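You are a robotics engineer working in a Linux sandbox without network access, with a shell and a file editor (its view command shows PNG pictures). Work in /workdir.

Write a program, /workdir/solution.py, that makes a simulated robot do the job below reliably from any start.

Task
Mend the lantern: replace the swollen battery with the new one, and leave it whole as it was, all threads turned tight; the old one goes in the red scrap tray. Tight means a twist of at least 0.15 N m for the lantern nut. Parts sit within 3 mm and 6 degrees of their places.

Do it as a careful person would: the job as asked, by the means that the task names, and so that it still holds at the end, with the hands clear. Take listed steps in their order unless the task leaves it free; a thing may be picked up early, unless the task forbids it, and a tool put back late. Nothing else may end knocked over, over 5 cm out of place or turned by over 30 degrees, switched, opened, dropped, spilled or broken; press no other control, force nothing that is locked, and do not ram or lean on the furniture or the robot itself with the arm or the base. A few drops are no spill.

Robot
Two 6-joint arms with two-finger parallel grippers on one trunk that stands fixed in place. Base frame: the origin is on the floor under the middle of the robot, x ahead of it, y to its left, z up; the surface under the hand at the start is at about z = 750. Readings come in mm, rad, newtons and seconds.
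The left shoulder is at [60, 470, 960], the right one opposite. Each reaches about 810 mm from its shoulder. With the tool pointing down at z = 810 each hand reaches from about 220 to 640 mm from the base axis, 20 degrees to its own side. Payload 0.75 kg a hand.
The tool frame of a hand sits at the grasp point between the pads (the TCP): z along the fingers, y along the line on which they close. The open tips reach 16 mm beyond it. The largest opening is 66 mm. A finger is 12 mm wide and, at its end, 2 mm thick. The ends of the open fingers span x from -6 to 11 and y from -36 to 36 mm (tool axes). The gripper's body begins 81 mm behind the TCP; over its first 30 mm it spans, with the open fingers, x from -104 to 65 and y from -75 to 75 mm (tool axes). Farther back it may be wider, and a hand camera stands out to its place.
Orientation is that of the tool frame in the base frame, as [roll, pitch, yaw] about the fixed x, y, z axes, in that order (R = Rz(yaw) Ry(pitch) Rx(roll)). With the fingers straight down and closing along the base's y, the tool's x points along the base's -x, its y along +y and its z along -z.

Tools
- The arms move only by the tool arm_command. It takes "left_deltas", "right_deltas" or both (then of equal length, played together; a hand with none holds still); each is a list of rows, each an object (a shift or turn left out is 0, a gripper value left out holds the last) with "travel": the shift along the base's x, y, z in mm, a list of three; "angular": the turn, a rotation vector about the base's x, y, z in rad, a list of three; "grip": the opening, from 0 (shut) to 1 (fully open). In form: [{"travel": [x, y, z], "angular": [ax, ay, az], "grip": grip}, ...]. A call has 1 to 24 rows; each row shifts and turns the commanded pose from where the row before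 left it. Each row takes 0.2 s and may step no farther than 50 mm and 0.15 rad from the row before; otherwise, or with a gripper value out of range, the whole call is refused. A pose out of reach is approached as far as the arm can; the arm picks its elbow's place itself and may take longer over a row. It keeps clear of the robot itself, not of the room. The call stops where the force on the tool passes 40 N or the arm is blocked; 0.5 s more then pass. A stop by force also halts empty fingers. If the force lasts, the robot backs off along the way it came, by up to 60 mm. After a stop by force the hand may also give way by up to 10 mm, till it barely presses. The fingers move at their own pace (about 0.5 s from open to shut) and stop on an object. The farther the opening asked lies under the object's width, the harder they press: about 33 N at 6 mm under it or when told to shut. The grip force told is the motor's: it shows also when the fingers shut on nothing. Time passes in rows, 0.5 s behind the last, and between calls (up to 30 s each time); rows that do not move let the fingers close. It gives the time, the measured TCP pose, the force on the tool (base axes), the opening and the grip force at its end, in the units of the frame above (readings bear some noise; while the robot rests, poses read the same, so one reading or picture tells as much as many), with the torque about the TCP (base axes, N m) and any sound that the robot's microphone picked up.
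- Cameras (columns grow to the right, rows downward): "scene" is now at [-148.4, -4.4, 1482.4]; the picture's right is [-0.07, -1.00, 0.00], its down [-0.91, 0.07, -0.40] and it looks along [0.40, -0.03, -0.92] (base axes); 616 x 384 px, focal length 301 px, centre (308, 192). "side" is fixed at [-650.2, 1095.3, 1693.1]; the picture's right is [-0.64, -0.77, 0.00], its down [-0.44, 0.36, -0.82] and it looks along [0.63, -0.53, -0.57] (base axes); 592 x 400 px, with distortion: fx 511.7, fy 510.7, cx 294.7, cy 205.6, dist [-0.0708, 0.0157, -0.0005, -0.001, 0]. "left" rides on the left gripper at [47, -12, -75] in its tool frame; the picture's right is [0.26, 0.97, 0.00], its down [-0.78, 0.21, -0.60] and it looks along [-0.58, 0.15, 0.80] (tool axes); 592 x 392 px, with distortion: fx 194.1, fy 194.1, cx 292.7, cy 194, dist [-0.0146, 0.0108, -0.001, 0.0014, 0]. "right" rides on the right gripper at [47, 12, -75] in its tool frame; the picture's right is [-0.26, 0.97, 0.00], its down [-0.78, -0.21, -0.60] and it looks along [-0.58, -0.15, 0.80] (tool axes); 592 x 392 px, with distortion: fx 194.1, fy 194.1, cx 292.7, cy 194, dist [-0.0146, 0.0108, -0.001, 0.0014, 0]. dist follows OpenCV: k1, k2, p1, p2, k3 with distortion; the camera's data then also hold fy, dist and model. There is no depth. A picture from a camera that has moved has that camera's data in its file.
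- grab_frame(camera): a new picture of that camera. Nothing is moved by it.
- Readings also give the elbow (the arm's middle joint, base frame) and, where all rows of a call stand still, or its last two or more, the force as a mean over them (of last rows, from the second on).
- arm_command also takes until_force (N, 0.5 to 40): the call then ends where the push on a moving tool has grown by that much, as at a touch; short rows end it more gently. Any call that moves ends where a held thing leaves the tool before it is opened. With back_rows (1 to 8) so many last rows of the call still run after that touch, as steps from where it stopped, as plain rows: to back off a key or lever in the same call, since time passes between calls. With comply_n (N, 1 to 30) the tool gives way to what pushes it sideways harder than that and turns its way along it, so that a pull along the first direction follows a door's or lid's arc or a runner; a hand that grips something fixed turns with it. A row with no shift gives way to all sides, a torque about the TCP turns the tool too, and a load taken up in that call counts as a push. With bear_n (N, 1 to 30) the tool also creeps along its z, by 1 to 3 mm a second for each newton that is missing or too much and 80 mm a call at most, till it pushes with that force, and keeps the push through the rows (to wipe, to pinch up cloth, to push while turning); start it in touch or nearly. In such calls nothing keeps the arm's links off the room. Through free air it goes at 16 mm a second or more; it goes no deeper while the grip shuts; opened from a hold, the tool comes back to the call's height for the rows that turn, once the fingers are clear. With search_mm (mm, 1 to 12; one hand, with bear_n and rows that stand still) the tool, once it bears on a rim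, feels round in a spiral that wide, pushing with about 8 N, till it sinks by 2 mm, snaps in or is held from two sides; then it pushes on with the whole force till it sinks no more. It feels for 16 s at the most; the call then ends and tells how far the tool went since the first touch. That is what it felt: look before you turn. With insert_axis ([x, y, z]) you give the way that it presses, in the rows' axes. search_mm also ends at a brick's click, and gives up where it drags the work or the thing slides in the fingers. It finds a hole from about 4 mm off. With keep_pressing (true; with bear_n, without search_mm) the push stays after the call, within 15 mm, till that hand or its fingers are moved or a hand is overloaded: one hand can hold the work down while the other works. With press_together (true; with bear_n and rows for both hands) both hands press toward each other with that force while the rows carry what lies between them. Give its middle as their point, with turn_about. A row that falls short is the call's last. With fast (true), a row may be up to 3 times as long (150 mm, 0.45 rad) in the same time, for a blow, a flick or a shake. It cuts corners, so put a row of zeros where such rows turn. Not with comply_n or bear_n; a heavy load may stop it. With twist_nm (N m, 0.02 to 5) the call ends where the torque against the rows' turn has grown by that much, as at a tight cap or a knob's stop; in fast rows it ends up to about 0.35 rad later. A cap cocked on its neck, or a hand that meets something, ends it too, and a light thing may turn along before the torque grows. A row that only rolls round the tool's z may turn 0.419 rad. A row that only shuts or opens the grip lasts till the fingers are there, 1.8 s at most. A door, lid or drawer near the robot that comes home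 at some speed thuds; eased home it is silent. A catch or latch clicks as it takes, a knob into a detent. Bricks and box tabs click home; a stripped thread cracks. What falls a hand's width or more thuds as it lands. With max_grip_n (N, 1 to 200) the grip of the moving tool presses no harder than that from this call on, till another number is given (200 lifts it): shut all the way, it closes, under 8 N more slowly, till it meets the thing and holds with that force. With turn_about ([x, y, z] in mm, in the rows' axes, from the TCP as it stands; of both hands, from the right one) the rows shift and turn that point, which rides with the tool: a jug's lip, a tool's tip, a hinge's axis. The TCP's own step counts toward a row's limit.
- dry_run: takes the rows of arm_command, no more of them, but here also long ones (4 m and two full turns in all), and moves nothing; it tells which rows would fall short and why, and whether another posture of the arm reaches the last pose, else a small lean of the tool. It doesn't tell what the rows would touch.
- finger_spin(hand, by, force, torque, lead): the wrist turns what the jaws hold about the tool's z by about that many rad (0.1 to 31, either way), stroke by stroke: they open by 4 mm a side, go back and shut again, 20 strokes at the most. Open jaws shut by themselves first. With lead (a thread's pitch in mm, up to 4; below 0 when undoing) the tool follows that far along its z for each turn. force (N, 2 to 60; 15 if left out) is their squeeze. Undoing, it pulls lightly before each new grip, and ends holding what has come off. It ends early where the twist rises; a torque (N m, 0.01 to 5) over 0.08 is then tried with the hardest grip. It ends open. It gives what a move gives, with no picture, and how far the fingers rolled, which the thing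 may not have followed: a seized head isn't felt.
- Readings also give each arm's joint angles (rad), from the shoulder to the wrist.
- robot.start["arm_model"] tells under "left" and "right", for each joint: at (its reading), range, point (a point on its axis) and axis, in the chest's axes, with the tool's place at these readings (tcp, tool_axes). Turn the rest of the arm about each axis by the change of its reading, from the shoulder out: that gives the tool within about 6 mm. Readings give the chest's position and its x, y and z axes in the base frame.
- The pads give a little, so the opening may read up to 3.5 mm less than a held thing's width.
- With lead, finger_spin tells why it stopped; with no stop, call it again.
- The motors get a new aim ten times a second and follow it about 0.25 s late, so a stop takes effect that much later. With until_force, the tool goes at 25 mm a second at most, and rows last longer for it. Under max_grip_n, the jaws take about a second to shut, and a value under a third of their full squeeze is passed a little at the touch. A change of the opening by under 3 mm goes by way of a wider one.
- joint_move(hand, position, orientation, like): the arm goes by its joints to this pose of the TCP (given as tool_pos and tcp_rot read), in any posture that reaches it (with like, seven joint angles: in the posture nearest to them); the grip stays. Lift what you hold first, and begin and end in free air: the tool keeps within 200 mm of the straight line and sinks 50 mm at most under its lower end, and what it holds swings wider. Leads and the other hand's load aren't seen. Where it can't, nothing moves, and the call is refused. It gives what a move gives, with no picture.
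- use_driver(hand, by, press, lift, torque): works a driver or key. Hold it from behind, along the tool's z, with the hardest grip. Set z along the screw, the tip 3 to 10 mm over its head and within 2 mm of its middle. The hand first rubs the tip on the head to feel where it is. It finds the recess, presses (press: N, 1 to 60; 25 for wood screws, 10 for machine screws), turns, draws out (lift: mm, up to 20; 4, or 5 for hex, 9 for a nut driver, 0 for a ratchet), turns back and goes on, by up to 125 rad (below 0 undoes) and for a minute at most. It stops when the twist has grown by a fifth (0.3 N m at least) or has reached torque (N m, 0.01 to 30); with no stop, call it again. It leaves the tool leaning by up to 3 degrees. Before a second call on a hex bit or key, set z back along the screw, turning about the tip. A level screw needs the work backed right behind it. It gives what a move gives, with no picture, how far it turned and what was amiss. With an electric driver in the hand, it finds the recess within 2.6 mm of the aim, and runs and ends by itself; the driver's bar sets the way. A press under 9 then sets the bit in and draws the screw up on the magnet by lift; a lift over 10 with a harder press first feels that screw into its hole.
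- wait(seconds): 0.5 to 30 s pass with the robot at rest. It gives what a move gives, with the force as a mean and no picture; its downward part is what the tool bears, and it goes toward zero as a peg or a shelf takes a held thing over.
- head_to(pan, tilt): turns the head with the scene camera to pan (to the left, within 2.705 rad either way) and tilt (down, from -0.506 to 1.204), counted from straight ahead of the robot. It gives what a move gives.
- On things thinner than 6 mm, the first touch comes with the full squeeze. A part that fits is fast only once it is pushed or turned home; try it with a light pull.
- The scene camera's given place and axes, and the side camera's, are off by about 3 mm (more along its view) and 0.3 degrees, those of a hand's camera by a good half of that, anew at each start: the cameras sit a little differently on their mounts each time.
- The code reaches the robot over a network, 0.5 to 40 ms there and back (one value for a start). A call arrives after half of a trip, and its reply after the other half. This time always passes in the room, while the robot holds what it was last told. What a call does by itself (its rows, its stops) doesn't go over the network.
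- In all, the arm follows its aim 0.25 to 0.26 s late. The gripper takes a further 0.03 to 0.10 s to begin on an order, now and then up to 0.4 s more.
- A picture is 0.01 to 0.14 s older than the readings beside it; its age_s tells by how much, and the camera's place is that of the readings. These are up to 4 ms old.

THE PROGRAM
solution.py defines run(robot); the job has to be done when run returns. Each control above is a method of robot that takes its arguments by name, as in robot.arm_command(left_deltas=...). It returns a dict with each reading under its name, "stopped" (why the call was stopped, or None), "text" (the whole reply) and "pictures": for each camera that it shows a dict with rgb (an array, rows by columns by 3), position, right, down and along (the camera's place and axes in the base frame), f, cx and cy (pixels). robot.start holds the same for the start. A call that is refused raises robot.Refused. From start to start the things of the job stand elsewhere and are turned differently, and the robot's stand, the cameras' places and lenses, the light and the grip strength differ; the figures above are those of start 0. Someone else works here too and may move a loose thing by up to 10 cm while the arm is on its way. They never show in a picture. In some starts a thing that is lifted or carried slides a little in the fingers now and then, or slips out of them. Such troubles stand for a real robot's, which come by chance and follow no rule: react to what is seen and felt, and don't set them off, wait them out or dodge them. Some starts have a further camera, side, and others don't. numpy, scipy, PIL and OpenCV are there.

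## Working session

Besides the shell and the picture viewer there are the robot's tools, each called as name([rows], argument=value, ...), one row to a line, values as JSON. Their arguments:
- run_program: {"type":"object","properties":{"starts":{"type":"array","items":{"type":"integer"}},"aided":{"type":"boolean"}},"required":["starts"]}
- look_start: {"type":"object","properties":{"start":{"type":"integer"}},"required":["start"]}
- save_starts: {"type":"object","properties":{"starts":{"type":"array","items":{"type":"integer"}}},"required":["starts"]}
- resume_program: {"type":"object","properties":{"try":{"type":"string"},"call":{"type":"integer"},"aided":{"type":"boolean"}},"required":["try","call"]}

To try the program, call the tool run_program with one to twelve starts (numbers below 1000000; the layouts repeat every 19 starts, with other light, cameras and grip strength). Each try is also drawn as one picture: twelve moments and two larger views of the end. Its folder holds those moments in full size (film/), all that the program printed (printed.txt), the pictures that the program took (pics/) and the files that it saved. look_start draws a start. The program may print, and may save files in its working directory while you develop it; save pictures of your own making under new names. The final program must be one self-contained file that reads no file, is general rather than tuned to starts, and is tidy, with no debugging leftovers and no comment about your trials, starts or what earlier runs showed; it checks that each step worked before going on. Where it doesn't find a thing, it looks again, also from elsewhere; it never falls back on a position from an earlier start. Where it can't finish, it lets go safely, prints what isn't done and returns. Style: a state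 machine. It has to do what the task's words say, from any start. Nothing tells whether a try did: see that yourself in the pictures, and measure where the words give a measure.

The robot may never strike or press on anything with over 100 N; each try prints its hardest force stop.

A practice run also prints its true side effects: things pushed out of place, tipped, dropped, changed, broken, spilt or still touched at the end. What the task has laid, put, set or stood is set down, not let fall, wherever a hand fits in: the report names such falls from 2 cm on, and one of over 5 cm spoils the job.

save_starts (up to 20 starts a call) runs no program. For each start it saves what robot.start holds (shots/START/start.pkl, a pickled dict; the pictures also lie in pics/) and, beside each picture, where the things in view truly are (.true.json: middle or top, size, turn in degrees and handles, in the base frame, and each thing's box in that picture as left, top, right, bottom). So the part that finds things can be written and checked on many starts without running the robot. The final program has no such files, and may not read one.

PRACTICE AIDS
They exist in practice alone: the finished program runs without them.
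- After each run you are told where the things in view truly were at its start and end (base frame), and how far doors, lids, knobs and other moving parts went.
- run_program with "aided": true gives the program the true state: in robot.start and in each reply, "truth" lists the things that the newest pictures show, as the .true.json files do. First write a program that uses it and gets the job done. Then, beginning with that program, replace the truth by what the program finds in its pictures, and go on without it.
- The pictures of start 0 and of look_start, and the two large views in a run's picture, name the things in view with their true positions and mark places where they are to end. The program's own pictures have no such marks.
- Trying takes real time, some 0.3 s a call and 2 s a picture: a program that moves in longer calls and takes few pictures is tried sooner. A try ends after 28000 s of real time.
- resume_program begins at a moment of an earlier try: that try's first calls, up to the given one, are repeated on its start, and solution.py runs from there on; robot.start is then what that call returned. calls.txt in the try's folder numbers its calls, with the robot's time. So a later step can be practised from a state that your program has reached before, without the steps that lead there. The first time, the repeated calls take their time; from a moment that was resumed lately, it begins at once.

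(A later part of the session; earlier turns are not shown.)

```bash
cd /workdir; cat src/h_job.py; cat dev/hooks.py; cat dev/mkl.py; cat dev/ed.py
```

```text
# ----------------------------------------------------------------------------------------- the job

PITCH = 1.0
THREAD = 6.3    # the turns that the tight nut is on the rod by
TWIST = 0.2    # N m over the wrist's idle reading, to be safely above the 0.15 that count as tight
NUT_SEAT = 142.0    # the height of the tight nut's foot on the base
OVER_CAP = 22.0    # the TCP's least height over that, so that the fingertips don't rub on the globe's cap
SWING_GAP = 56.0    # the fingers' gap while they swing back round the nut
TUMBLES = [upright((0, 0, z), yaw) for z, yaw in ((0, 0), (8, 0), (4, 0.3), (4, -0.3))]    # a part back on its seat
TRIES = 8    # for each state


class Job(Hands):
    """The state machine. Each state checks its own result and returns the next one."""

    def __init__(self, robot):
        super().__init__(robot)
        world = self.world
        for thing, height in ((world.deck, RIM), (world.globe, 74.0), (world.nut, NUT_SEAT)):
            self.seats[thing] = Place(upright(Z * height), world.base, ROD_TIP + 7 - height)
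            thing.put(upright(Z * height), SEATED, world.base)
        self.state, self.tries = self.survey, Counter()
        self.thread = THREAD    # the turns that the nut is on the rod by
        self.idle_twists = [0.0]    # the wrist's readings while the nut ran on freely
        self.firm_twists = []    # the twists that the nut has withstood
        self.first_yaw = 0.0    # the lantern's
        self.creep = np.zeros(3)    # how far the turning has dragged the lantern

    def run(self):
        shaken = False
        while self.state:
            name = self.state.__name__
            if self.tries[name] == TRIES:
                return self.give_up()
            self.planner.slack = min(self.tries[name], 4)
            self.tries[name] += 1
            try:
                if shaken:
                    self.recover()
                self.state, shaken = self.state(), False
            except (Setback, self.robot.Refused) as setback:
                print(f'{name}: {setback}')
                shaken = True
        print('The lantern is mended.')

    # States

    def survey(self):
        world = self.world
        self.find(world.board, world.tray, world.base)
        self.gaze(*GAZES[1])
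        self.planner.leaflet = world.find_leaflet(*self.view)
        if world.new not in self.overview(*OVERVIEWS[0], world.base, world.new):
            self.find(world.new)
        self.first_yaw = yaw_of(world.base.pose())
        return self.unscrew_nut

    def unscrew_nut(self):
        world = self.world
        if world.nut.parent is world.base:
            arm, low, high = self.wrench()
            while not arm.load:
                if self.thread < -4:
                    raise Setback('the nut does not come off')
                self.grip_nut(arm, low)
                self.turn_nut(arm, high - low, 10)
                if self.thread < 1.3:
                    self.pull_nut(arm)
        self.take_off(world.nut, world.old, world.deck, world.globe)
        return self.remove_globe

    def remove_globe(self):
        self.take_off(self.world.globe, self.world.old, self.world.deck)
        return self.remove_deck

    def remove_deck(self):
        self.take_off(self.world.deck, self.world.old)
        return self.fit_new_battery if self.world.old.known else self.find_old_battery

    def find_old_battery(self):
        """Notes how the old battery stands in the base, which is how the new one has to stand."""
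        world = self.world
        seat = self.peer(world.old, [Place(upright((x, 0, 5), yaw), world.base, LIP + 3)
                                     for x in (-27, 27) for yaw in (0, np.pi)], 3 * SEATED)
        if not seat:
            raise Setback('the old battery is not to be seen')
        self.seats[world.old] = self.seats[world.new] = seat
        return self.scrap_old_battery

    def scrap_old_battery(self):
        world = self.world
        if world.old.parent is not world.tray:
            rest = world.old.rest()
            self.deliver(world.old, [(np.hypot(x, y) / 20, Place(upright((x, y, 4), yaw) @ rest, world.tray, 40))
                                     for x in (0, -18, 18) for y in (0, -18, 18) for yaw in ALL_ROUND])
        return self.inspect if world.new.parent is world.base else self.fit_new_battery

    def fit_new_battery(self):
        new = self.world.new
        if new.lies():
            self.deliver(new, self.planner.spots(new))
        self.put_on(new)
        return self.fit_deck

    def fit_deck(self):
        self.put_on(self.world.deck)
        return self.fit_globe

    def fit_globe(self):
        self.put_on(self.world.globe)
        return self.start_nut

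    def start_nut(self):
        """Sets the nut on the rod's tip and gives it a first turn. A light pull tells whether it has caught."""
        arm, low, high = self.wrench()
        for nudge in NUDGES[:6]:
            if self.world.nut.parent is self.world.base:
                self.grip_nut(arm, high)
            else:
                self.fetch_nut(arm)
                self.perch_nut(arm, high, nudge)
            self.idle_twists, self.firm_twists = [self.turn_nut(arm, low - high, 4)], []
            self.pull_nut(arm)
            if not arm.load:
                return self.screw_nut
        self.set_aside(self.world.nut)
        raise Setback('the nut does not catch the thread')

    def screw_nut(self):
        """Runs the nut down in long strokes until it is about to bear."""
        if self.world.nut.parent is not self.world.base:
            return self.start_nut
        arm, low, high = self.wrench()
        while self.thread < THREAD - 1.8:
            self.grip_nut(arm, high)
            twist = self.turn_nut(arm, low - high, 10)
            if twist > np.median(self.idle_twists) + 0.15:
                break
            self.idle_twists.append(twist)
        return self.tighten_nut

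    def tighten_nut(self):
        """Turns on until the twist shows in several grips. If the nut jams early, all is fitted anew."""
        if self.world.nut.parent is not self.world.base:
            return self.start_nut
        arm, low, high = self.wrench()
        while len(self.firm_twists) < (2 if self.thread > THREAD else 3):
            if self.thread > THREAD + 3:
                return self.start_nut
            self.grip_nut(arm, high)
            self.inch_nut(arm, high - low)
        print(f'The nut is on by {self.thread:.1f} turns and tight with {np.mean(self.firm_twists):.2f} N m.')
        return self.inspect if self.thread > THREAD - 1.5 else self.unscrew_nut

    def turn_back(self):
        """Lifts the lantern by its nut and gives it the yaw that it had at first."""
        base, (arm, low, high) = self.world.base, self.wrench()
        self.grip_nut(arm, (low + high) / 2)
        start, angle = arm.pose(), self.lost_yaw()
        arm.line(raised(start, 12), 4, free=False)
        arm.send(arm.roll(angle, 0.08) + [STILL])
        self.lower(arm, start @ upright((0, 0, 0), -angle), 12, -2)
        base.put(base.pose() @ upright((0, 0, 0), angle), 2 * SLIDING)
        return self.inspect

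    def inspect(self):
        """Takes the hands away and makes sure that the lantern stands and the old battery lies in the tray."""
        world = self.world
        self.withdraw()
        self.find(world.base)
        if abs(self.lost_yaw()) > 0.25 and self.tries['turn_back'] < 3:
            return self.turn_back
        self.find(world.tray)
        if world.old.parent is not world.tray:
            return self.scrap_old_battery
        if not world.fills_tray(*self.view):
            raise Doubt(world.old, 'the scrap tray looks empty')
        return None

    # Parts

    def take_off(self, thing, *later):
        if thing.parent:
            self.set_aside(thing, later)

    def put_on(self, thing):
        """Brings a part to its seat. A round one may sit at another yaw if it must."""
        seat = self.seats[thing]
        self.deliver(thing, [(5 * bool(yaw), seat._replace(local=seat.local @ upright((0, 0, 0), yaw)))
                             for yaw in ([0] if thing.shape.period else ALL_ROUND)])

    def lost_yaw(self):
        """By how much the lantern has to be turned to stand as it did."""
        return wrap(2 * (self.first_yaw - yaw_of(self.world.base.pose()))) / 2

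    # The nut

    def wrench(self):
        """The arm that can turn the nut, and the yaws between which it can."""
        top = pose(self.world.base.pose()[:3, 3] + Z * (ROD_TIP + NUT.grip.height + 3), DOWN)
        arm = min(self.arms, key=lambda arm: np.linalg.norm(arm.wrist(top)))
        sweep = self.planner.sweep(arm, top[:3, 3] - Z * 10, SWING_GAP)
        if np.linalg.norm(arm.wrist(top)) > REACH + 3 or not sweep:
            raise Setback('no arm can turn the nut')
        return arm, *sweep

    def fetch_nut(self, arm):
        """Gets the loose nut into this hand. The other one brings it within reach if need be."""
        def holds():
            return [hold for _, by, hold in self.planner.holds(nut, [self.place_of(nut)]) if by is arm]

        def reach(spot):
            return shortfall(REACH - np.linalg.norm(arm.wrist(spot.local @ pose(Z * NUT.grip.height, DOWN))), 10, 50)

        nut = self.world.nut
        if arm.load is not nut:
            if self.holder(nut) or not holds():
                self.set_aside(nut, afterwards=reach)
            if not holds():
                raise Doubt(nut, 'the nut is out of reach')
            self.take(arm, nut, holds()[0])

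    def perch_nut(self, arm, yaw, nudge):
        """Rests the held nut on the middle of the rod's tip, with the tool at this yaw."""
        nut, base = self.world.nut, self.world.base
        yaw = yaw_of(pose(axes=turn(Z * yaw) @ DOWN) @ nut.local()) - yaw_of(base.pose())
        place = Place(upright(nudge[:3, 3] + Z * (ROD_TIP - 0.7), yaw), base, 8)
        for _ in range(4):
            if not self.seat(arm, place, 4):
                raise Setback('the nut does not come down on the rod')
            if apart(nut.pose(), pose_of(place)) < 1.2:
                break
            arm.line(raised(arm.pose(), place.rise), 4, free=False)
        else:
            self.seat(arm, place, 4)
        arm.load, self.thread = None, 0.0
        nut.put(upright(Z * (ROD_TIP - 0.7), yaw), SEATED * 2, base)

    def grip_nut(self, arm, yaw):
        """Takes a fresh grip on the nut, with the tool at this yaw."""
        def goal():
            height = max(NUT.grip.height, NUT_SEAT + OVER_CAP - nut.local()[2, 3])
            return pose(nut.pose()[:3, 3] + Z * height, turn(Z * yaw) @ DOWN)

        nut, base = self.world.nut, self.world.base
        if arm.clamps(nut) and apart(arm.pose(), goal()) < 20:
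            stand = base.pose()
            arm.send(arm.bear())
            arm.grip(SWING_GAP)
            arm.line(raised(arm.pose(), 3), free=False)
            arm.send(arm.roll(yaw - sum(arm.heading(arm.pose()))) + [STILL] * 3)
            self.align(arm, goal, nut, 1.0)
            self.creep += (base.pose() - stand)[:3, 3]
        else:
            self.reach_round(arm, nut, inverse(nut.pose()) @ goal())
        self.close_on(arm, nut)

    def turn_nut(self, arm, angle, force):
        """Turns the gripped nut and returns the twist. Pressing on it keeps the lantern from turning along."""
        nut, before = self.world.nut, arm.tool.angles[5]
        press = [] if arm.pressing else arm.bear(force, np.clip(-self.creep / 4, -4, 4)) + [STILL]
        arm.send(press + arm.roll(angle, 0.41 if abs(angle) > 1 else 0.15) + [STILL] * 3)
        turns = np.copysign(arm.tool.angles[5] - before, angle) / (2 * np.pi)
        self.thread -= turns
        nut.put(raised(nut.local(), PITCH * turns), SEATED * [1, 1, 0, 1, 1, 2], nut.parent)
        self.world.base.loosen(SLIDING / 3 * abs(turns))
        if arm.stopped or not arm.clamps(nut):
            raise Setback(f'the turn failed: {arm.stopped or "the nut has left the fingers"}')
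        return arm.twist

    def inch_nut(self, arm, angle):
        """Turns the gripped nut on in short steps, until it is tight, the fingers roll off it or the angle is used."""
        start, gap, twists = arm.pose(), arm.gap, [0.0]
        while angle > 0.2:
            is_bearing = self.firm_twists or max(twists[-2:]) > 0.08 or self.thread > THREAD - 0.4
            step = min(angle, 0.25 if is_bearing else 0.6)
            twists.append(self.turn_nut(arm, -step, 14) - np.median(self.idle_twists))
            angle = 0 if apart(arm.pose(), start) > 4 or arm.gap < gap - 1.3 else angle - step
            twist = np.mean(twists[-2:]) if angle else max(twists[-3:])
            if twist >= TWIST:
                return self.firm_twists.append(twist)

    def pull_nut(self, arm):
        """Lifts the gripped nut a little. It is in hand if it is seen to leave the rod; else it is set down again."""
        nut, base = self.world.nut, self.world.base
        arm.send(arm.bear())
        start, seat, stand = arm.pose(), nut.local(), base.pose()
        arm.line(raised(start, 14), 4, free=False)
        if not arm.clamps(nut):
            raise Setback('the nut has left the fingers')
        risen = arm.pose()[2, 3] - start[2, 3]
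        nut.put(inverse(start) @ stand @ seat, NUT.grip.play / 2, arm.tool)
        arm.load = nut
        base.put(raised(stand, risen / 2), [0.02, 0.02, 0.03, 1.5, 1.5, 5])
        seen = self.look(arm)
        is_off = nut in seen and base in seen and (nut.pose() - base.pose() @ seat)[2, 3] > 0.6 * risen
        base.put(stand, SLIDING / 2)
        if not is_off:
            arm.load = None
            nut.put(seat, SEATED * 2, base)
            self.lower(arm, start, risen, -2)

    # Setbacks

    def is_over_seat(self, thing):
        return thing in self.seats and apart(thing.pose(), pose_of(self.seats[thing])) < 25

    def withdraw(self):
        """Finds out what the hands still hold. Empty ones open and go straight up."""
        for arm in self.arms:
            if arm.load and not arm.clamps(arm.load):
                thing, arm.load = arm.load, None
                thing.lose()
                if self.is_over_seat(thing):
                    thing.put(self.seats[thing].local, ASKEW, self.world.base)
            if not arm.parked and not arm.load:
                arm.send(arm.bear())
                arm.grip(max(arm.gap, arm.opening))
                arm.line(raised(arm.pose(), max(0, FLOOR + 200 - arm.pose()[2, 3])), 15, free=False)

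    def recover(self):
        """Frees the hands, takes a fresh look at everything and searches for what has gone astray."""
        things = self.world.things
        self.withdraw()
        self.gaze(*GAZES[0])
        self.find(*[thing for thing in things if thing.doubtful and not thing.shape.grip])
        for thing in things:
            if thing.doubtful and thing.shape.grip and not self.holder(thing):
                self.retrieve(thing)

    def retrieve(self, thing):
        """Finds a part again: in the lantern or the tray if it was last there, else standing free."""
        world = self.world
        if self.is_over_seat(thing):
            seat = self.place_of(thing) if thing.parent else self.seats[thing]
            if self.peer(thing, [seat._replace(local=seat.local @ nudge) for nudge in TUMBLES], ASKEW):
                return
        if thing is world.old:
            self.find(world.tray)
            if world.fills_tray(*self.view):
                thing.put(upright(Z * 4), 3 * SLIDING, world.tray)
                thing.doubtful = False
                return
        thing.lose()
        self.find(thing)
        world.locate(*self.view, thing)

    def give_up(self):
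        """Sets down what is held, on a free spot or else right where it is, and takes the hands away."""
        print(f'Not done: {self.state.__name__.replace("_", " ")}, and all that follows it.')
        for thing in self.world.things:
            thing.doubtful = False
        for arm in self.arms:
            with suppress(Setback, self.robot.Refused):
                if arm.load and arm.clamps(arm.load):
                    self.set_aside(arm.load)
            with suppress(Setback, self.robot.Refused):
                if arm.load and arm.clamps(arm.load):
                    height = arm.load.pose()[2, 3] - TABLE
                    self.lower(arm, raised(arm.pose(), -height), height, -10)
            arm.load = None
        with suppress(Setback, self.robot.Refused):
            self.withdraw()
            for arm in self.arms:
                self.park(arm)


def run(robot):
    Job(robot).run()
"""development hooks: logging, overlays, checkpoints"""
import pickle,os,sys,time,traceback,io
import numpy as np, cv2
from lib import overlay
np.set_printoptions(linewidth=200,suppress=True,precision=1)
class Proxy:
    def __init__(s,robot,n=0,log=None): s._r=robot; s.n=n; s.start=robot.start; s.Refused=robot.Refused; s.truth={}; s.t=0; s.rgb=None; s.last=None; s.f=log; s.limit=9999
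    def __getattr__(s,k):
        f=getattr(s._r,k)
        def call(**kw):
            s.n+=1; r=f(**kw); s.t=r.get('time',s.t)
            if k=='grab_frame':
                s.truth={t['name']:t for t in r.get('truth',[])}; s.rgb=r['pictures'][kw['camera']]['rgb']; s.pic=r['pictures'][kw['camera']]
            else:
                s.last=r
                for side in ('left','right'):
                    rows=kw.get(side+'_deltas')
                    if rows:
                        tr=sum(np.array(x.get('travel',[0,0,0]),float) for x in rows); an=sum(np.array(x.get('angular',[0,0,0]),float) for x in rows)
                        with open('raw.txt','a') as o: print(f"#{s.n} {side[0]} n{len(rows)} d{tr} a{(an*1000).round()} -> {r[side+'_tool_pos']} j{(np.array(r[side+'_joint angles'])[[0,1,3,4,5,6]]*1000).round().astype(int)} g{r[side+'_finger_gap']} F{r[side+'_force']} T{r[side+'_wrist_torque'][2]}",'SHORT '+r['text'][:200] if 'short' in r['text'] or 'reach' in r['text'] else '',file=o)
            if s.n>=s.limit: raise SystemExit
            if r.get('stopped') or r.get('sound'): print(f'   #{s.n} {k} STOP/SOUND',r.get('stopped'),r.get('sound'),file=s.f,flush=True)
            return r
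        return call
def install(J,robot,resume=None,first=None,verbose=True,images=True,limit=9999,drops=None,chance=0,moves=None,slipped=None):
    shapes={n:getattr(J,n) for n in 'BOARD TRAY BASE DECK GLOBE NUT NEW OLD'.split()}
    log=open('log.txt','w'); px=Proxy(robot,log=log); px.limit=limit
    def say(*a): print(f'#{px.n} t{px.t:.0f}',*a,file=log,flush=True)
    class P(pickle.Pickler):
        def persistent_id(s,o):
            if o is px: return 'robot'
            for n,v in shapes.items():
                if o is v: return n
    class U(pickle.Unpickler):
        def persistent_load(s,i): return px if i=='robot' else shapes[i]
        def find_class(s,m,n): return getattr(J,n) if hasattr(J,n) and m in('job','solution','__main__',J.__name__) else super().find_class(m,n)
    def desc(T): return f"{T[:3,3]} y{np.degrees(J.yaw_of(T)):.1f} t{np.degrees(np.arccos(min(1,abs(T[2,2])))):.1f}"
    def tell(job,things):
        out=[]
        for t in things:
            tr=px.truth.get({'repair board':'blue repair board','scrap tray':'red scrap tray'}.get(t.name,t.name)); T=t.pose()
            if not tr or 'centre' not in tr: out.append(t.name.split()[-1][:5]+'?'); continue
            h=dict(base=74.5,deck=39,globe=34,nut=8,battery=32,board=-1.5,tray=15)[t.name.split()[-1]]
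            per=t.shape.period; d=np.degrees(J.wrap((J.yaw_of(T)-np.radians(tr['yaw']))*2*np.pi/per)*per/2/np.pi) if per else 0
            out.append(f"{t.name.split()[-1][:5] if 'batt' not in t.name else t.name[:3]}{J.apply(T,[0,0,h])-tr['centre']}{d:.0f}"+(f" tilt{tr['tilt']}/{np.degrees(np.arccos(min(1,T[2,2]))):.0f}" if tr['tilt'] or T[2,2]<.9995 else ''))
        return ' '.join(out)
    def wrap_(cls,name,after):
        f=getattr(cls,name)
        def g(s,*a,**k):
            t0=time.process_time(); r=f(s,*a,**k); after(s,r,time.process_time()-t0,*a,**k); return r
        g.__name__=name; setattr(cls,name,g)
    def uncovered(job,arm):
        p=J.Picture(px.pic)
        for h in J.finger_hulls(arm.gap) if arm else (): p.cover(J.apply(J.inverse(arm.camera.local()),h))
        return p
    def seen(job,r,dt,*a,**k):
        arm=a[0] if isinstance(a[0],J.Arm) else None
        say('  look',arm.side[0]+' '+desc(arm.pose()@J.pose(axes=J.DOWN))+f' g{arm.gap}' if arm else 'head',f'{dt:.1f}s |',tell(job,r))
        with open('views.pkl','ab') as o: pickle.dump(dict(n=px.n,cam=job.view[1].pose(),pic={k:v for k,v in px.pic.items() if k!='rgb'},jpg=cv2.imencode('.png',np.asarray(px.rgb))[1],things={t.name:t.pose() for t in job.world.things if t.known},truth=px.truth,tool=arm and arm.pose(),gap=arm and arm.gap),o)
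        if images:
            os.makedirs('ov',exist_ok=True); cv2.imwrite(f'ov/{px.n:04d}.jpg',overlay(J,job.world,uncovered(job,arm),job.view[1],px.rgb,2,f'{px.n}')[...,::-1],[1,88])
    wrap_(J.Hands,'look',seen); wrap_(J.Hands,'gaze',seen)
    def lined(arm,r,dt,goal,*a,**k):
        T=arm.pose()
        if verbose: say('    line',arm.side[0],goal[:3,3],'err',T[:3,3]-goal[:3,3],(J.turn_of(T@J.inverse(goal))*1000).round(),'F',px.last[arm.side+'_force'])
    wrap_(J.Arm,'line',lined)
    wrap_(J.Arm,'grip',lambda arm,r,dt,g: say('    grip',g,'->',arm.gap))
    wrap_(J.Planner,'move',lambda s,r,dt,th,*a,**k: say('  plan',th.name,r and (r.arm.side,f'lean {np.arcsin(r.hold[2,0]):.2f}',desc(J.pose_of(r.place))),f'{dt:.1f}s'))
    wrap_(J.Hands,'lower',lambda s,r,dt,arm,g,a,b,*c: say(f'  lower {a:.1f}..{b:.1f} -> {r:.1f}'))
    wrap_(J.Job,'turn_nut',lambda s,r,dt,arm,*a,**k: say('  turn',np.round(a,2).tolist(),f'thread {s.thread:.2f} nutz {(J.inverse(s.world.base.pose())@s.world.nut.pose())[2,3]:.1f} yaw {np.degrees(J.yaw_of(s.world.base.pose())):.1f} gap {arm.gap} tq',r))
    wrap_(J.Job,'inch_nut',lambda s,r,dt,*a: say('  firm',np.round(s.firm_twists,2).tolist()))
    wrap_(J.Job,'lost_yaw',lambda s,r,dt: say(f'  lost yaw {r:.2f}'))
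    wrap_(J.Job,'pull_nut',lambda s,r,dt,arm: say('  pull: in hand',bool(arm.load)))
    wrap_(J.World,'find_leaflet',lambda s,r,dt,*a: say('  leaflet',r))
    f1=J.World.locate
    def loc(w,p,c,t,search=False):
        d=t.doubtful; r=f1(w,p,c,t,search)
        if t.doubtful and not d: say('  DOUBT',t.name)
        return r
    J.World.locate=loc
    wrap_(J.Hands,'seat',lambda s,r,dt,arm,pl,*a: say('  seated' if r else '  NOT SEATED',arm.load.name,(arm.load.pose()-J.pose_of(pl))[:3,3],f'{np.degrees(J.yaw_of(arm.load.pose()@J.inverse(J.pose_of(pl)))):.1f}'))
    def truly(t):
        tr=px.truth.get(t.name); return tr and (tr.get('centre'),'yaw',tr.get('yaw'),'tilt',tr.get('tilt'))
    wrap_(J.Job,'retrieve',lambda s,r,dt,t: say('RETRIEVED',t.name,t.parent and t.parent.name,J.apply(t.pose(),[0,0,32 if 'batt' in t.name else 0]),'axis',(t.pose()[:3,2]*100).round(),'truly',truly(t)))
    wrap_(J.Hands,'peer',lambda s,r,dt,t,*a: say('  peer',t.name,r and (t.local()[:3,3],round(J.yaw_of(t.local()),2)),'truly',truly(t)))
    wrap_(J.World,'fills_tray',lambda s,r,dt,*a: say('  tray filled',r))
    f0=J.Job.recover
    def rec(s):
        say('RECOVER')
        try: f0(s)
        except Exception as e: say('SETBACK recover',repr(e)); raise
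    J.Job.recover=rec
    import inspect,re
    src=inspect.getsource(J.Job) if J.__name__=='job' else None
    states=re.findall(r'def (\w+)\(self\)',src[src.index('# States'):src.index('# Parts')]) if src else []
    for name in set(states):
        def mk(name,f):
            def g(s):
                say('STATE',name); v=s.view; s.view=None; st=s.state; s.state=None
                with open(f'ck_{px.n:04d}_{name}.pkl','wb') as o: P(o).dump((px.n,name,s))
                s.view=v; s.state=st
                for th,dx,dy,dyaw in px.moves.pop(name,[]):
                    if th=='first_yaw': s.first_yaw+=dyaw; continue
                    th=getattr(s.world,th); th.anchor=J.nudged(th.anchor,np.array([0,0,dyaw,dx,dy,0.])); say('PRACTICE MOVE',th.name)
                try: return f(s)
                except Exception as e: say('SETBACK',name,repr(e)); raise
            g.__name__=name; return g
        if callable(getattr(J.Job,name,None)): setattr(J.Job,name,mk(name,getattr(J.Job,name)))
    # practice troubles: drops={'new':[(lift,kick),..]} lets a thing go during its next lifts; moves={'state':[(thing,dx,dy,dyaw)]} shifts the belief
    rng=np.random.default_rng(int(abs(robot.start['right_force'][0]*1000+robot.start['right_tool_pos'][0]*10))); drops={k:list(v) for k,v in (drops or {}).items()}; armed={}; count=[0]
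    send0=J.Arm.send
    def send(arm,rows):
        t=arm.load
        if not t: armed.pop(arm.side,None); return send0(arm,rows)
        key=[k for k in 'nut globe deck new old'.split() if getattr(t.world,k) is t][0]
        if arm.side not in armed:
            plan=drops[key].pop(0) if drops.get(key) else (rng.uniform(20,110),rng.uniform(0,12)) if rng.random()<chance and count[0]<3 else None
            armed[arm.side]=plan and (arm.reading[2,3]+plan[0],plan[1],plan[0],*(plan[2:] or (70,0)))
        plan=armed[arm.side]
        if plan:
            z=arm.reading[2,3]+np.cumsum([r.get('travel',[0,0,0])[2] for r in rows]); far=np.cumsum([np.hypot(*r.get('travel',[0,0,0])[:2]) for r in rows])
            k=np.flatnonzero((z>plan[0]+12)|(far>plan[3]))
            if len(k):
                k=k[0]; armed[arm.side]=None; count[0]+=1; a=rng.uniform(0,7); over=t.world.base.known and J.apart(t.pose(),t.world.base.pose())<40 and far[k]<plan[3]
                kick=np.array([np.cos(a),np.sin(a),0])*plan[1]*(not over)
                rest=rows[k+1:]; rows=[dict(r) for r in rows[:k+1]]; rows[k]['travel']=(rows[k].get('travel',0*kick)+kick).tolist(); opening=dict(grip=min(1,(arm.gap+(12 if plan[4] else 7))/66)); rows[k].update({} if plan[4] else opening)
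                for r in rest[::-1]: arm.command=J.pose(arm.command[:3,3]-r.get('travel',[0,0,0]),J.turn(-np.array(r.get('angular',[0,0,0]),float))@arm.command[:3,:3])
                arm.command=J.shifted(arm.command,kick)
                if plan[4]:
                    v=arm.command[:3,1]*plan[4]/5; rows+=[dict(angular=v.tolist())]*5+[J.STILL,opening,J.STILL,dict(travel=[0,0,40])]; arm.command=J.pose(arm.command[:3,3]+J.Z*40,J.turn(5*v)@arm.command[:3,:3])
                send0(arm,rows+[J.STILL,J.STILL]); send0(arm,[dict(grip=0)])
                say('PRACTICE DROP',key,f'lift {arm.reading[2,3]-plan[0]+plan[2]:.0f} far {far[k]:.0f}'); raise J.Setback('practice drop')
        return send0(arm,rows)
    if drops or chance: J.Arm.send=send
    px.moves=moves or {}
    px.say=say; px.desc=desc
    if resume:
        px.n,name,job=U(open(resume,'rb')).load(); job.state=getattr(job,first or name); job.tries.clear()
        if slipped:
            side,key,px.n=slipped; arm=getattr(job,side); t=getattr(job.world,key)
            for a in job.arms: a.take(robot.start); a.command=a.reading; a.parked=a is not arm
            t.put(J.inverse(J.pose(J.Z*t.shape.grip.height,J.DOWN)),J.GRIPPED,arm.tool); arm.load=t; arm.opening=t.shape.grip.opening
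            job.recover()
        return job
    return J.Job(px)
"""mkl.py start=dict(...) ... : hook options for each start of the next (aided) batch, told apart by layout"""
import sys,shutil
from lib import *
load()
from lay import truth
opts={}
for a in sys.argv[1:]:
    s,o=a.split('=',1); T=truth(int(s)%19); opts[tuple(T['lantern nut']['centre'][:2])+tuple(T['new battery']['centre'][:2])]=o
open('/workdir/solution.py','w').write(f'''import sys,glob,os
sys.path.insert(0,'/workdir/dev')
import job as J, hooks, numpy as np
OPTS={opts!r}
def run(robot):
    T={{t['name']:t for t in robot.start['truth']}}
    def far(k): return sum(np.linalg.norm(np.array(T[n]['centre'][:2])-k[i:i+2]) for n,i in (('lantern nut',0),('new battery',2)) if n in T and 'centre' in T[n])
    k=min(OPTS,key=far); opt=OPTS[k] if far(k)<15 else 'dict()'
    print(opt,far(k))
    hooks.install(J,robot,**eval(opt)).run()
''')
import os
os.chdir('/workdir/src')
def sub(f,a,b,n=1):
    import glob
    f=glob.glob(f+'_*.py')[0]; s=open(f).read(); assert s.count(a)>=1,(f,a); assert n==0 or s.count(a)==n,(f,a,s.count(a)); open(f,'w').write(s.replace(a,b))
def between(f,a,b,new):
    import glob
    f=glob.glob(f+'_*.py')[0]; s=open(f).read(); i=s.index(a); j=s.index(b,i+1) if b else len(s); open(f,'w').write(s[:i]+new+s[j:])
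```

```bash
cd /workdir; sed -n 280,325p src/d_world.py; cat dev/t_true.py; cat dev/t_tight.py; ls runs | tail -20; cat dev/lg.sh
```

```text
    def has_room(self, thing, T, least):
        """Whether the thing could be at this pose without running into another that stands free."""
        return all(room(other.shape.solids, other.pose(), apply(T, thing.skin)) > least for other in self.things[2:]
                   if other.known and not other.parent and not other.doubtful and other is not thing)

    def is_twin(self, picture, camera, thing, T):
        """Whether it is the other loose battery that shows at this pose of a lost one: the old one has yellowed."""
        tint = np.mean(picture.read(picture.tint, picture.project(apply(inverse(camera.pose()) @ T, CORE))))
        are_loose = all(not each.parent and (each.known or each.has_fallen) for each in (self.old, self.new))
        return are_loose and thing.has_fallen and thing is (self.new if tint > -0.025 else self.old)

    def in_view(self, picture, camera, thing):
        """Whether the thing's middle should lie in the picture."""
        middle = apply(inverse(camera.pose()) @ thing.pose(), thing.skin.mean(0))
        return middle[2] > 20 and np.all(np.abs(picture.project(middle) / picture.centre - 1) < 0.97)

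    def second_tries(self, picture, camera, thing):
        """Other starts for a fit, as (the score under which it is worth trying, its handicap, its setup)."""
        if thing is self.board:
            for slack in (1, 2.5) if camera.parent else ():    # the arm's joints may have shifted within their play
                yield 0.95 - 0.1 * slack, 0.04 * slack, partial(camera.parent.loosen, slack * JOINT_PLAY)
            for way in sorted(np.mgrid[-1:2, -1:2, -1:2].reshape(3, -1).T, key=np.linalg.norm)[1:]:
                if camera.parent and not camera.oriented:
                    yield 0.8, 0.1, partial(camera.parent.tilt, 0.09 * way)
            return
        play = thing.shape.grip.play if thing.parent else SLIDING
        for slack in (1, 3) if self.in_view(picture, camera, thing) else ():
            yield 1 - 0.1 * slack, 0.04 * slack, partial(thing.loosen, slack * play)
        for axis in ((X, Y, Z) if thing.lies() else (Z,)) if thing in (self.old, self.new) else ():
            flip = pose(Z * LABEL, turn(axis * np.pi)) @ pose(Z * -LABEL)    # a label is the same either way round
            yield 0.9, 0.1, partial(thing.put, thing.local() @ flip, play / 2, thing.parent)
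        for slide in (8, 16, 24, 32) if thing.parent else ():    # a held thing may have slid down in the fingers
            local = inverse(thing.carrier()) @ raised(thing.pose(), -slide)
            yield 0.72, 0.08, partial(thing.put, local, 2 * play, thing.parent)

    def locate(self, picture, camera, thing, search=False):
        """Updates a thing and its riders from the picture. Tells whether the picture shows it."""
        def attempt(handicap, enough=20):
            nonlocal best, outcome
            share, count = self.fit(picture, camera, lambda: self.outline(picture, camera, thing.family()))
            score = share * min(1, count / enough) - handicap * max(1, 60 / (count + 1))
            if score > best and (not search or self.has_room(thing, thing.pose(), -4)):
                best, outcome = score, self.save()
            self.restore(before)
            return count
"""true turns of the nut since it was perched, at each look"""
import sys,re,glob,numpy as np
from vw import *
for run in sys.argv[1:]:
    L=open(f'/workdir/runs/{run}/log.txt').read().splitlines()
    T=[(int(m[1]),float(m[2]),float(m[3])) for l in L for m in [re.match(r'#(\d+) t\d+ +turn \[(.*?), .*?\] thread (\S+)',l)] if m and float(m[2])<0]
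    if not T: continue
    V=[v for v in views(run) if all(k in v['truth'] and 'yaw' in v['truth'][k] for k in('lantern nut','lantern base','lantern globe'))]
    y=lambda v,k:v['truth']['lantern '+k]['yaw']
    v0=[v for v in V if v['n']<T[0][0]][-1]; r0=y(v0,'nut')-y(v0,'base'); out=[]; seen={}
    for v in V:
        if v['n']>T[0][0]: seen[[t for t in T if t[0]<v['n']][-1][2]]=v
    slip=0
    for th,v in seen.items():
        d=((r0-(y(v,'nut')-y(v,'base')))/360-th-slip+.5)%1-.5; slip+=d
        out.append(f"{th:.2f}>{th+slip:.2f} b{y(v,'base')-y(v0,'base'):.0f} g{(y(v,'globe')-y(v,'base')+180)%360-180:.0f}")
    print(run[4:],f"g{(y(v0,'globe')-y(v0,'base')+180)%360-180:.0f}",' | '.join(out[2:]))
import re,glob,sys,numpy as np
for f in sorted(glob.glob('/workdir/runs/0[12][0-9]_*/log.txt')+glob.glob('/workdir/runs/0[3-9][0-9]_*/log.txt')):
    if len(sys.argv)>1 and f.split('/')[-2][:3]<sys.argv[1]: continue
    L=open(f).read().splitlines(); raw={}
    try:
        for l in open(f.replace('log','raw')):
            m=re.match(r'#(\d+) .*-> \[(.*?)\] j',l)
            if m: raw[int(m[1])]=np.array(eval(m[2]))
    except OSError: continue
    T=[(int(m[1]),float(m[2]),float(m[3]),float(m[4]),float(m[5]),float(m[6]),float(m[7])) for l in L for m in [re.match(r'#(\d+) t\d+ +turn \[(.*?), (.*?)\] thread (\S+) nutz \S+ yaw (\S+) gap (\S+) tq (\S+)',l)] if m]
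    on=[t for t in T if t[1]<0]
    if not any(t[2]>12 for t in on): continue
    idle=np.median([t[6] for t in on if t[3]<5.9]); out=[]; last=None
    for t in on:
        if t[3]<5.95: last=t; continue
        new=t[0]-last[0]>1 if last else True
        d=np.linalg.norm((raw[t[0]]-raw[t[0]-1])[:2]) if t[0]-1 in raw else -1
        out.append((f'|y{t[4]:.0f} ' if new else '')+f'{t[3]:.2f}:{100*(t[6]-idle):.0f}'+(f'g{t[5]:.0f}' if t[5]<25.6 else '')+(f'm{d:.0f}' if d>1.5 else '')); last=t
    print(f.split('/')[-2],f'y0 {T[0][4]:.0f} idle {idle:.2f}',*out)
029_start36
029_start42
029_start53
030_start2
030_start44
030_start47
030_start53
030_start7
031_start190
031_start191
031_start193
031_start194
031_start195
031_start196
031_start198
031_start199
031_start200
031_start202
031_start203
031_start204
#!/bin/bash
# lg.sh run from to [pattern to drop] ; K = things to keep in looks
awk -F'[# ]' -v a=$2 -v b=$3 '($2>=a && $2<=b) || (/STOP/ && $5>=a && $5<=b)' /workdir/runs/$1/log.txt | grep -Ev "${4:-  line}" | K="$K" python3 -c "
import sys,re,os
K=os.environ['K'].split()
for l in sys.stdin:
    l=l.rstrip()
    if '|' in l:
        a,b=l.split('|'); a=re.sub(r' [0-9.]+s \$','',a)
        it=re.findall(r'[a-z]+(?:\[[^]]*\]-?\d+(?: tilt\d+/\d+)?|\?)',b)
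        l=a+' | '+' '.join(i for i in it if (any(i.startswith(k) for k in K) if K else not i.startswith('tray')))
    l=re.sub(r'\. ',' ',l); l=re.sub(r'\.\]',']',l); l=re.sub(r'  +',' ',l).replace('[ ','[').replace(' ]',']'); l=re.sub(r' t\d+ ',' ',l,count=1)
    print(l.replace('(the readings are from after the stop); the commanded pose is now the measured one','')[:${W:-170}])"
```

```bash
cd /workdir; ls runs/031*199*/ ; cat runs/031*199*/printed.txt; head -c 1500 runs/031*199*/calls.txt; grep -il "crack\|thud" runs/*/calls.txt runs/*/*.txt 2>/dev/null | head
```

```text
calls.txt
ck_0000_survey.pkl
ck_0013_unscrew_nut.pkl
ck_0151_remove_globe.pkl
ck_0181_remove_deck.pkl
ck_0211_find_old_battery.pkl
ck_0215_scrap_old_battery.pkl
ck_0287_fit_new_battery.pkl
ck_0359_fit_deck.pkl
ck_0406_fit_globe.pkl
ck_0454_start_nut.pkl
ck_0490_screw_nut.pkl
ck_0527_tighten_nut.pkl
ck_0622_inspect.pkl
film
film.png
log.txt
ov
pics
printed.txt
raw.txt
solution.py
views.pkl
The nut is on by 6.5 turns and tight with 0.28 N m.
The lantern is mended.
1 1.5 s arm_command
2 3.8 s arm_command
3 4.6 s joint_move
4 5.9 s arm_command
5 8.5 s arm_command
6 9.3 s joint_move
7 10.5 s head_to
8 10.6 s grab_frame
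9 14.9 s head_to
10 15.0 s grab_frame
11 18.6 s arm_command
12 20.4 s arm_command
13 20.4 s grab_frame
14 27.8 s arm_command
15 29.5 s arm_command
16 29.6 s grab_frame
17 31.6 s arm_command
18 31.6 s grab_frame
19 33.1 s arm_command
20 34.0 s arm_command
21 35.3 s arm_command
22 36.3 s arm_command
23 37.6 s arm_command
24 39.0 s arm_command
25 39.9 s arm_command
26 39.9 s grab_frame
27 41.4 s arm_command
28 45.5 s arm_command
29 46.3 s arm_command
30 47.2 s arm_command
31 48.1 s arm_command
32 51.9 s arm_command
33 51.9 s grab_frame
34 53.4 s arm_command
35 54.3 s arm_command
36 55.2 s arm_command
37 56.2 s arm_command
38 56.2 s grab_frame
39 58.2 s arm_command
40 62.4 s arm_command
41 63.1 s arm_command
42 64.5 s arm_command
43 65.4 s arm_command
44 69.1 s arm_command
45 69.2 s grab_frame
46 70.6 s arm_command
47 71.6 s arm_command
48 71.6 s grab_frame
49 73.1 s arm_command
50 74.0 s arm_command
51 78.1 s arm_command
52 78.9 s arm_command
53 80.6 s arm_command
54 81.6 s arm_command
55 85.3 s arm_command
56 85.3 s grab_frame
57 86.8 s arm_command
58 86.8 s grab_frame
59 88.8 s arm_command
60 92.9 s arm_command
61 93.6 s arm_command
62 95.0 s arm_command
63 95.9 s arm_command
64 99.7 s arm_command
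65 99.7 s grab_frame
66 101.1 s arm_command
67 101.2 s grab_frame
68 102.6 s arm_command
69 106.8 s arm_command
70 107.5 s arm_co
```

```bash
cd /workdir/dev; export OMP_NUM_THREADS=1; python t_tight.py 030; python t_true.py 030_start44 031_start190 031_start191 031_start193 031_start194 031_start195 031_start196 031_start198 031_start199 031_start200 031_start202 031_start203
```

```text
030_start2 y0 -63 idle 0.01 |y-66 5.99:-1 6.03:5 6.07:10 6.11:21 6.15:13 6.19:23 6.23:42 |y-67 6.26:28m3 6.30:30m3
030_start44 y0 -81 idle 0.04 |y-81 5.99:4 6.03:8 6.07:11 6.11:8 6.15:22 6.19:26 |y-81 6.22:25 6.26:45 |y-82 6.30:14 6.34:12 6.38:10 6.42:15 6.46:14 6.50:22 6.54:24
030_start47 y0 -55 idle 0.04 5.98:6 6.02:4 6.06:1 6.10:6 6.14:15 6.18:26 |y-54 6.21:25 6.25:10m2 6.29:22m3 |y-56 6.33:11 6.37:31
030_start53 y0 -75 idle 0.07 |y-78 5.99:-2 6.03:4 6.07:6 6.11:16 6.15:24 |y-78 6.19:34 6.23:26m3 |y-79 6.26:28 6.30:14m3
030_start7 y0 -82 idle 0.05 5.98:2 6.02:5 6.06:14 6.10:26 |y-85 6.13:29 6.17:40 |y-85 6.21:19 6.25:34
031_start190 y0 87 idle 0.02 |y86 5.99:5 6.03:5 6.07:8 6.11:20 6.15:35 |y86 6.18:18 6.22:10 6.26:3 6.30:19 6.34:10 6.38:13 6.42:15 6.46:26 6.50:28
031_start191 y0 -45 idle 0.05 |y-45 5.99:4 6.03:9 6.07:9 6.11:12 6.15:24 6.19:27 |y-45 6.22:30 6.26:33m2 |y-46 6.30:-2 6.34:34 6.38:29m3
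031_start193 y0 -85 idle 0.04 5.98:1 6.02:4 6.06:10 6.10:8 6.14:16 6.18:20 6.22:26 |y-94 6.25:4 6.29:10 6.33:8 6.37:10 6.41:18 6.45:20 6.49:26 6.53:18 6.57:32
031_start194 y0 -65 idle 0.06 5.98:5 6.02:4 6.06:4 6.10:-3 6.14:7 6.18:23 6.22:10 6.26:12 6.30:15 6.34:14m3 |y-76 6.37:17 6.41:24m3
031_start195 y0 -40 idle 0.08 5.98:1 6.02:2 6.06:5 6.10:18 6.14:26 |y-40 6.18:7 6.22:20 6.25:34 |y-41 6.29:28 6.33:18m4
031_start196 y0 -81 idle 0.05 |y-96 5.99:-5 6.03:0 6.07:4 6.11:0 6.15:4 6.19:15 6.23:21 6.27:8 6.31:13 6.35:14 6.39:13 6.43:19 6.47:24 |y-98 6.50:0 6.54:23m2 6.58:19
031_start198 y0 -72 idle 0.08 5.96:2 6.00:4 6.04:7 6.08:7 6.12:16 6.16:25 |y-73 6.19:10m2 6.24:-8g25m2 6.28:-4g24m4 |y-81 6.31:36 6.35:14
031_start199 y0 -56 idle 0.05 |y-63 5.99:1 6.03:0 6.07:4 6.11:6 6.15:15 6.19:28 |y-63 6.22:20m2 6.26:43 |y-65 6.30:8m3 6.34:6 6.38:11 6.42:17 6.46:4
031_start200 y0 -54 idle 0.05 |y-52 5.99:0 6.03:4 6.07:9 6.11:10 6.15:17 6.19:31 |y-53 6.22:25 6.26:42 |y-54 6.30:6 6.34:35
031_start202 y0 -81 idle 0.06 |y-89 5.99:-1 6.03:-2 6.07:2 6.11:6 6.14:13 6.19:13 6.22:25 6.27:5 6.30:10 6.34:13 6.38:20 6.42:26 |y-90 6.46:42
031_start203 y0 39 idle 0.04 |y39 5.99:1 6.03:2 6.07:9 6.11:16 6.15:28 |y39 6.18:30 6.22:18m3 |y38 6.26:29 6.30:17m3
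start44 g1 2.53>2.52 b0 g0 | 3.37>3.36 b0 g0 | 4.22>4.19 b0 g0 | 5.06>5.03 b0 g0 | 5.90>5.87 b-1 g1 | 6.19>6.10 b-1 g0 | 6.26>6.14 b-2 g1 | 6.54>6.34 b-2 g0
start190 g1 2.53>2.53 b0 g1 | 3.37>3.38 b0 g1 | 4.21>4.22 b0 g1 | 5.05>5.06 b0 g1 | 5.90>5.89 b0 g0 | 6.15>6.11 b-1 g1 | 6.50>6.39 b-3 g1
start191 g-2 2.53>2.53 b0 g-2 | 3.37>3.36 b-1 g-1 | 4.21>4.20 b-1 g-1 | 5.06>5.04 b-1 g-1 | 5.90>5.88 b-1 g-1 | 6.19>6.11 b-1 g-2 | 6.26>6.13 b-2 g-2 | 6.38>6.14 b-5 g-2
start193 g-1 2.53>2.50 b-8 g0 | 3.37>3.34 b-8 g0 | 4.21>4.17 b-8 g0 | 5.06>5.02 b-8 g0 | 5.90>5.86 b-8 g0 | 6.22>6.11 b-9 g0 | 6.57>6.41 b-11 g0
start194 g-8 2.53>2.52 b0 g-8 | 3.37>3.36 b0 g-8 | 4.21>4.19 b0 g-8 | 5.05>5.04 b0 g-8 | 5.66>5.62 b-1 g-44 | 6.34>6.19 b-2 g-44 | 6.41>6.19 b-4 g-44
start195 g1 2.53>2.53 b-1 g1 | 3.37>3.37 b-1 g1 | 4.22>4.22 b-1 g1 | 5.06>5.06 b-1 g1 | 5.90>5.89 b-1 g1 | 6.14>6.09 b-1 g1 | 6.25>6.13 b-3 g1 | 6.33>6.13 b-7 g1
start196 g-1 2.53>2.51 b-6 g0 | 3.37>3.34 b-8 g0 | 4.21>4.17 b-8 g0 | 5.05>5.01 b-9 g0 | 5.90>5.84 b-9 g-1 | 6.47>6.36 b-11 g0 | 6.58>6.41 b5 g-1
start198 g0 1.86>1.86 b0 g0 | 2.48>2.48 b0 g0 | 3.10>3.10 b0 g0 | 3.72>3.72 b0 g0 | 4.34>4.34 b0 g-1 | 4.96>4.96 b0 g-1 | 5.58>5.58 b-1 g0 | 6.16>6.11 b-2 g0 | 6.28>6.11 b-10 g0 | 6.35>6.13 b-10 g0
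start199 g12 2.53>2.51 b-4 g11 | 3.37>3.33 b-6 g-40 | 4.21>4.16 b-6 g-38 | 5.05>5.00 b-6 g-39 | 5.90>5.83 b-6 g-39 | 6.19>6.10 b-6 g-39 | 6.26>6.13 b-8 g-38 | 6.46>6.27 b-9 g-39
start200 g-1 2.53>2.52 b0 g-1 | 3.37>3.35 b0 g-1 | 4.21>4.19 b0 g0 | 5.06>5.02 b0 g0 | 5.90>5.85 b0 g-1 | 6.19>6.11 b-1 g0 | 6.26>6.14 b-1 g-1 | 6.34>6.14 b-1 g-1
start202 g0 2.53>2.51 b-4 g0 | 3.37>3.34 b-6 g0 | 4.21>4.18 b-6 g0 | 5.05>5.02 b-6 g0 | 5.89>5.86 b-6 g0 | 6.42>6.33 b-8 g1 | 6.46>6.33 b-10 g1
start203 g0 2.53>2.54 b0 g0 | 3.37>3.38 b0 g0 | 4.21>4.22 b0 g0 | 5.06>5.06 b-1 g1 | 5.90>5.88 b-1 g0 | 6.15>6.10 b-1 g0 | 6.22>6.13 b-2 g0 | 6.30>6.13 b-3 g0
```

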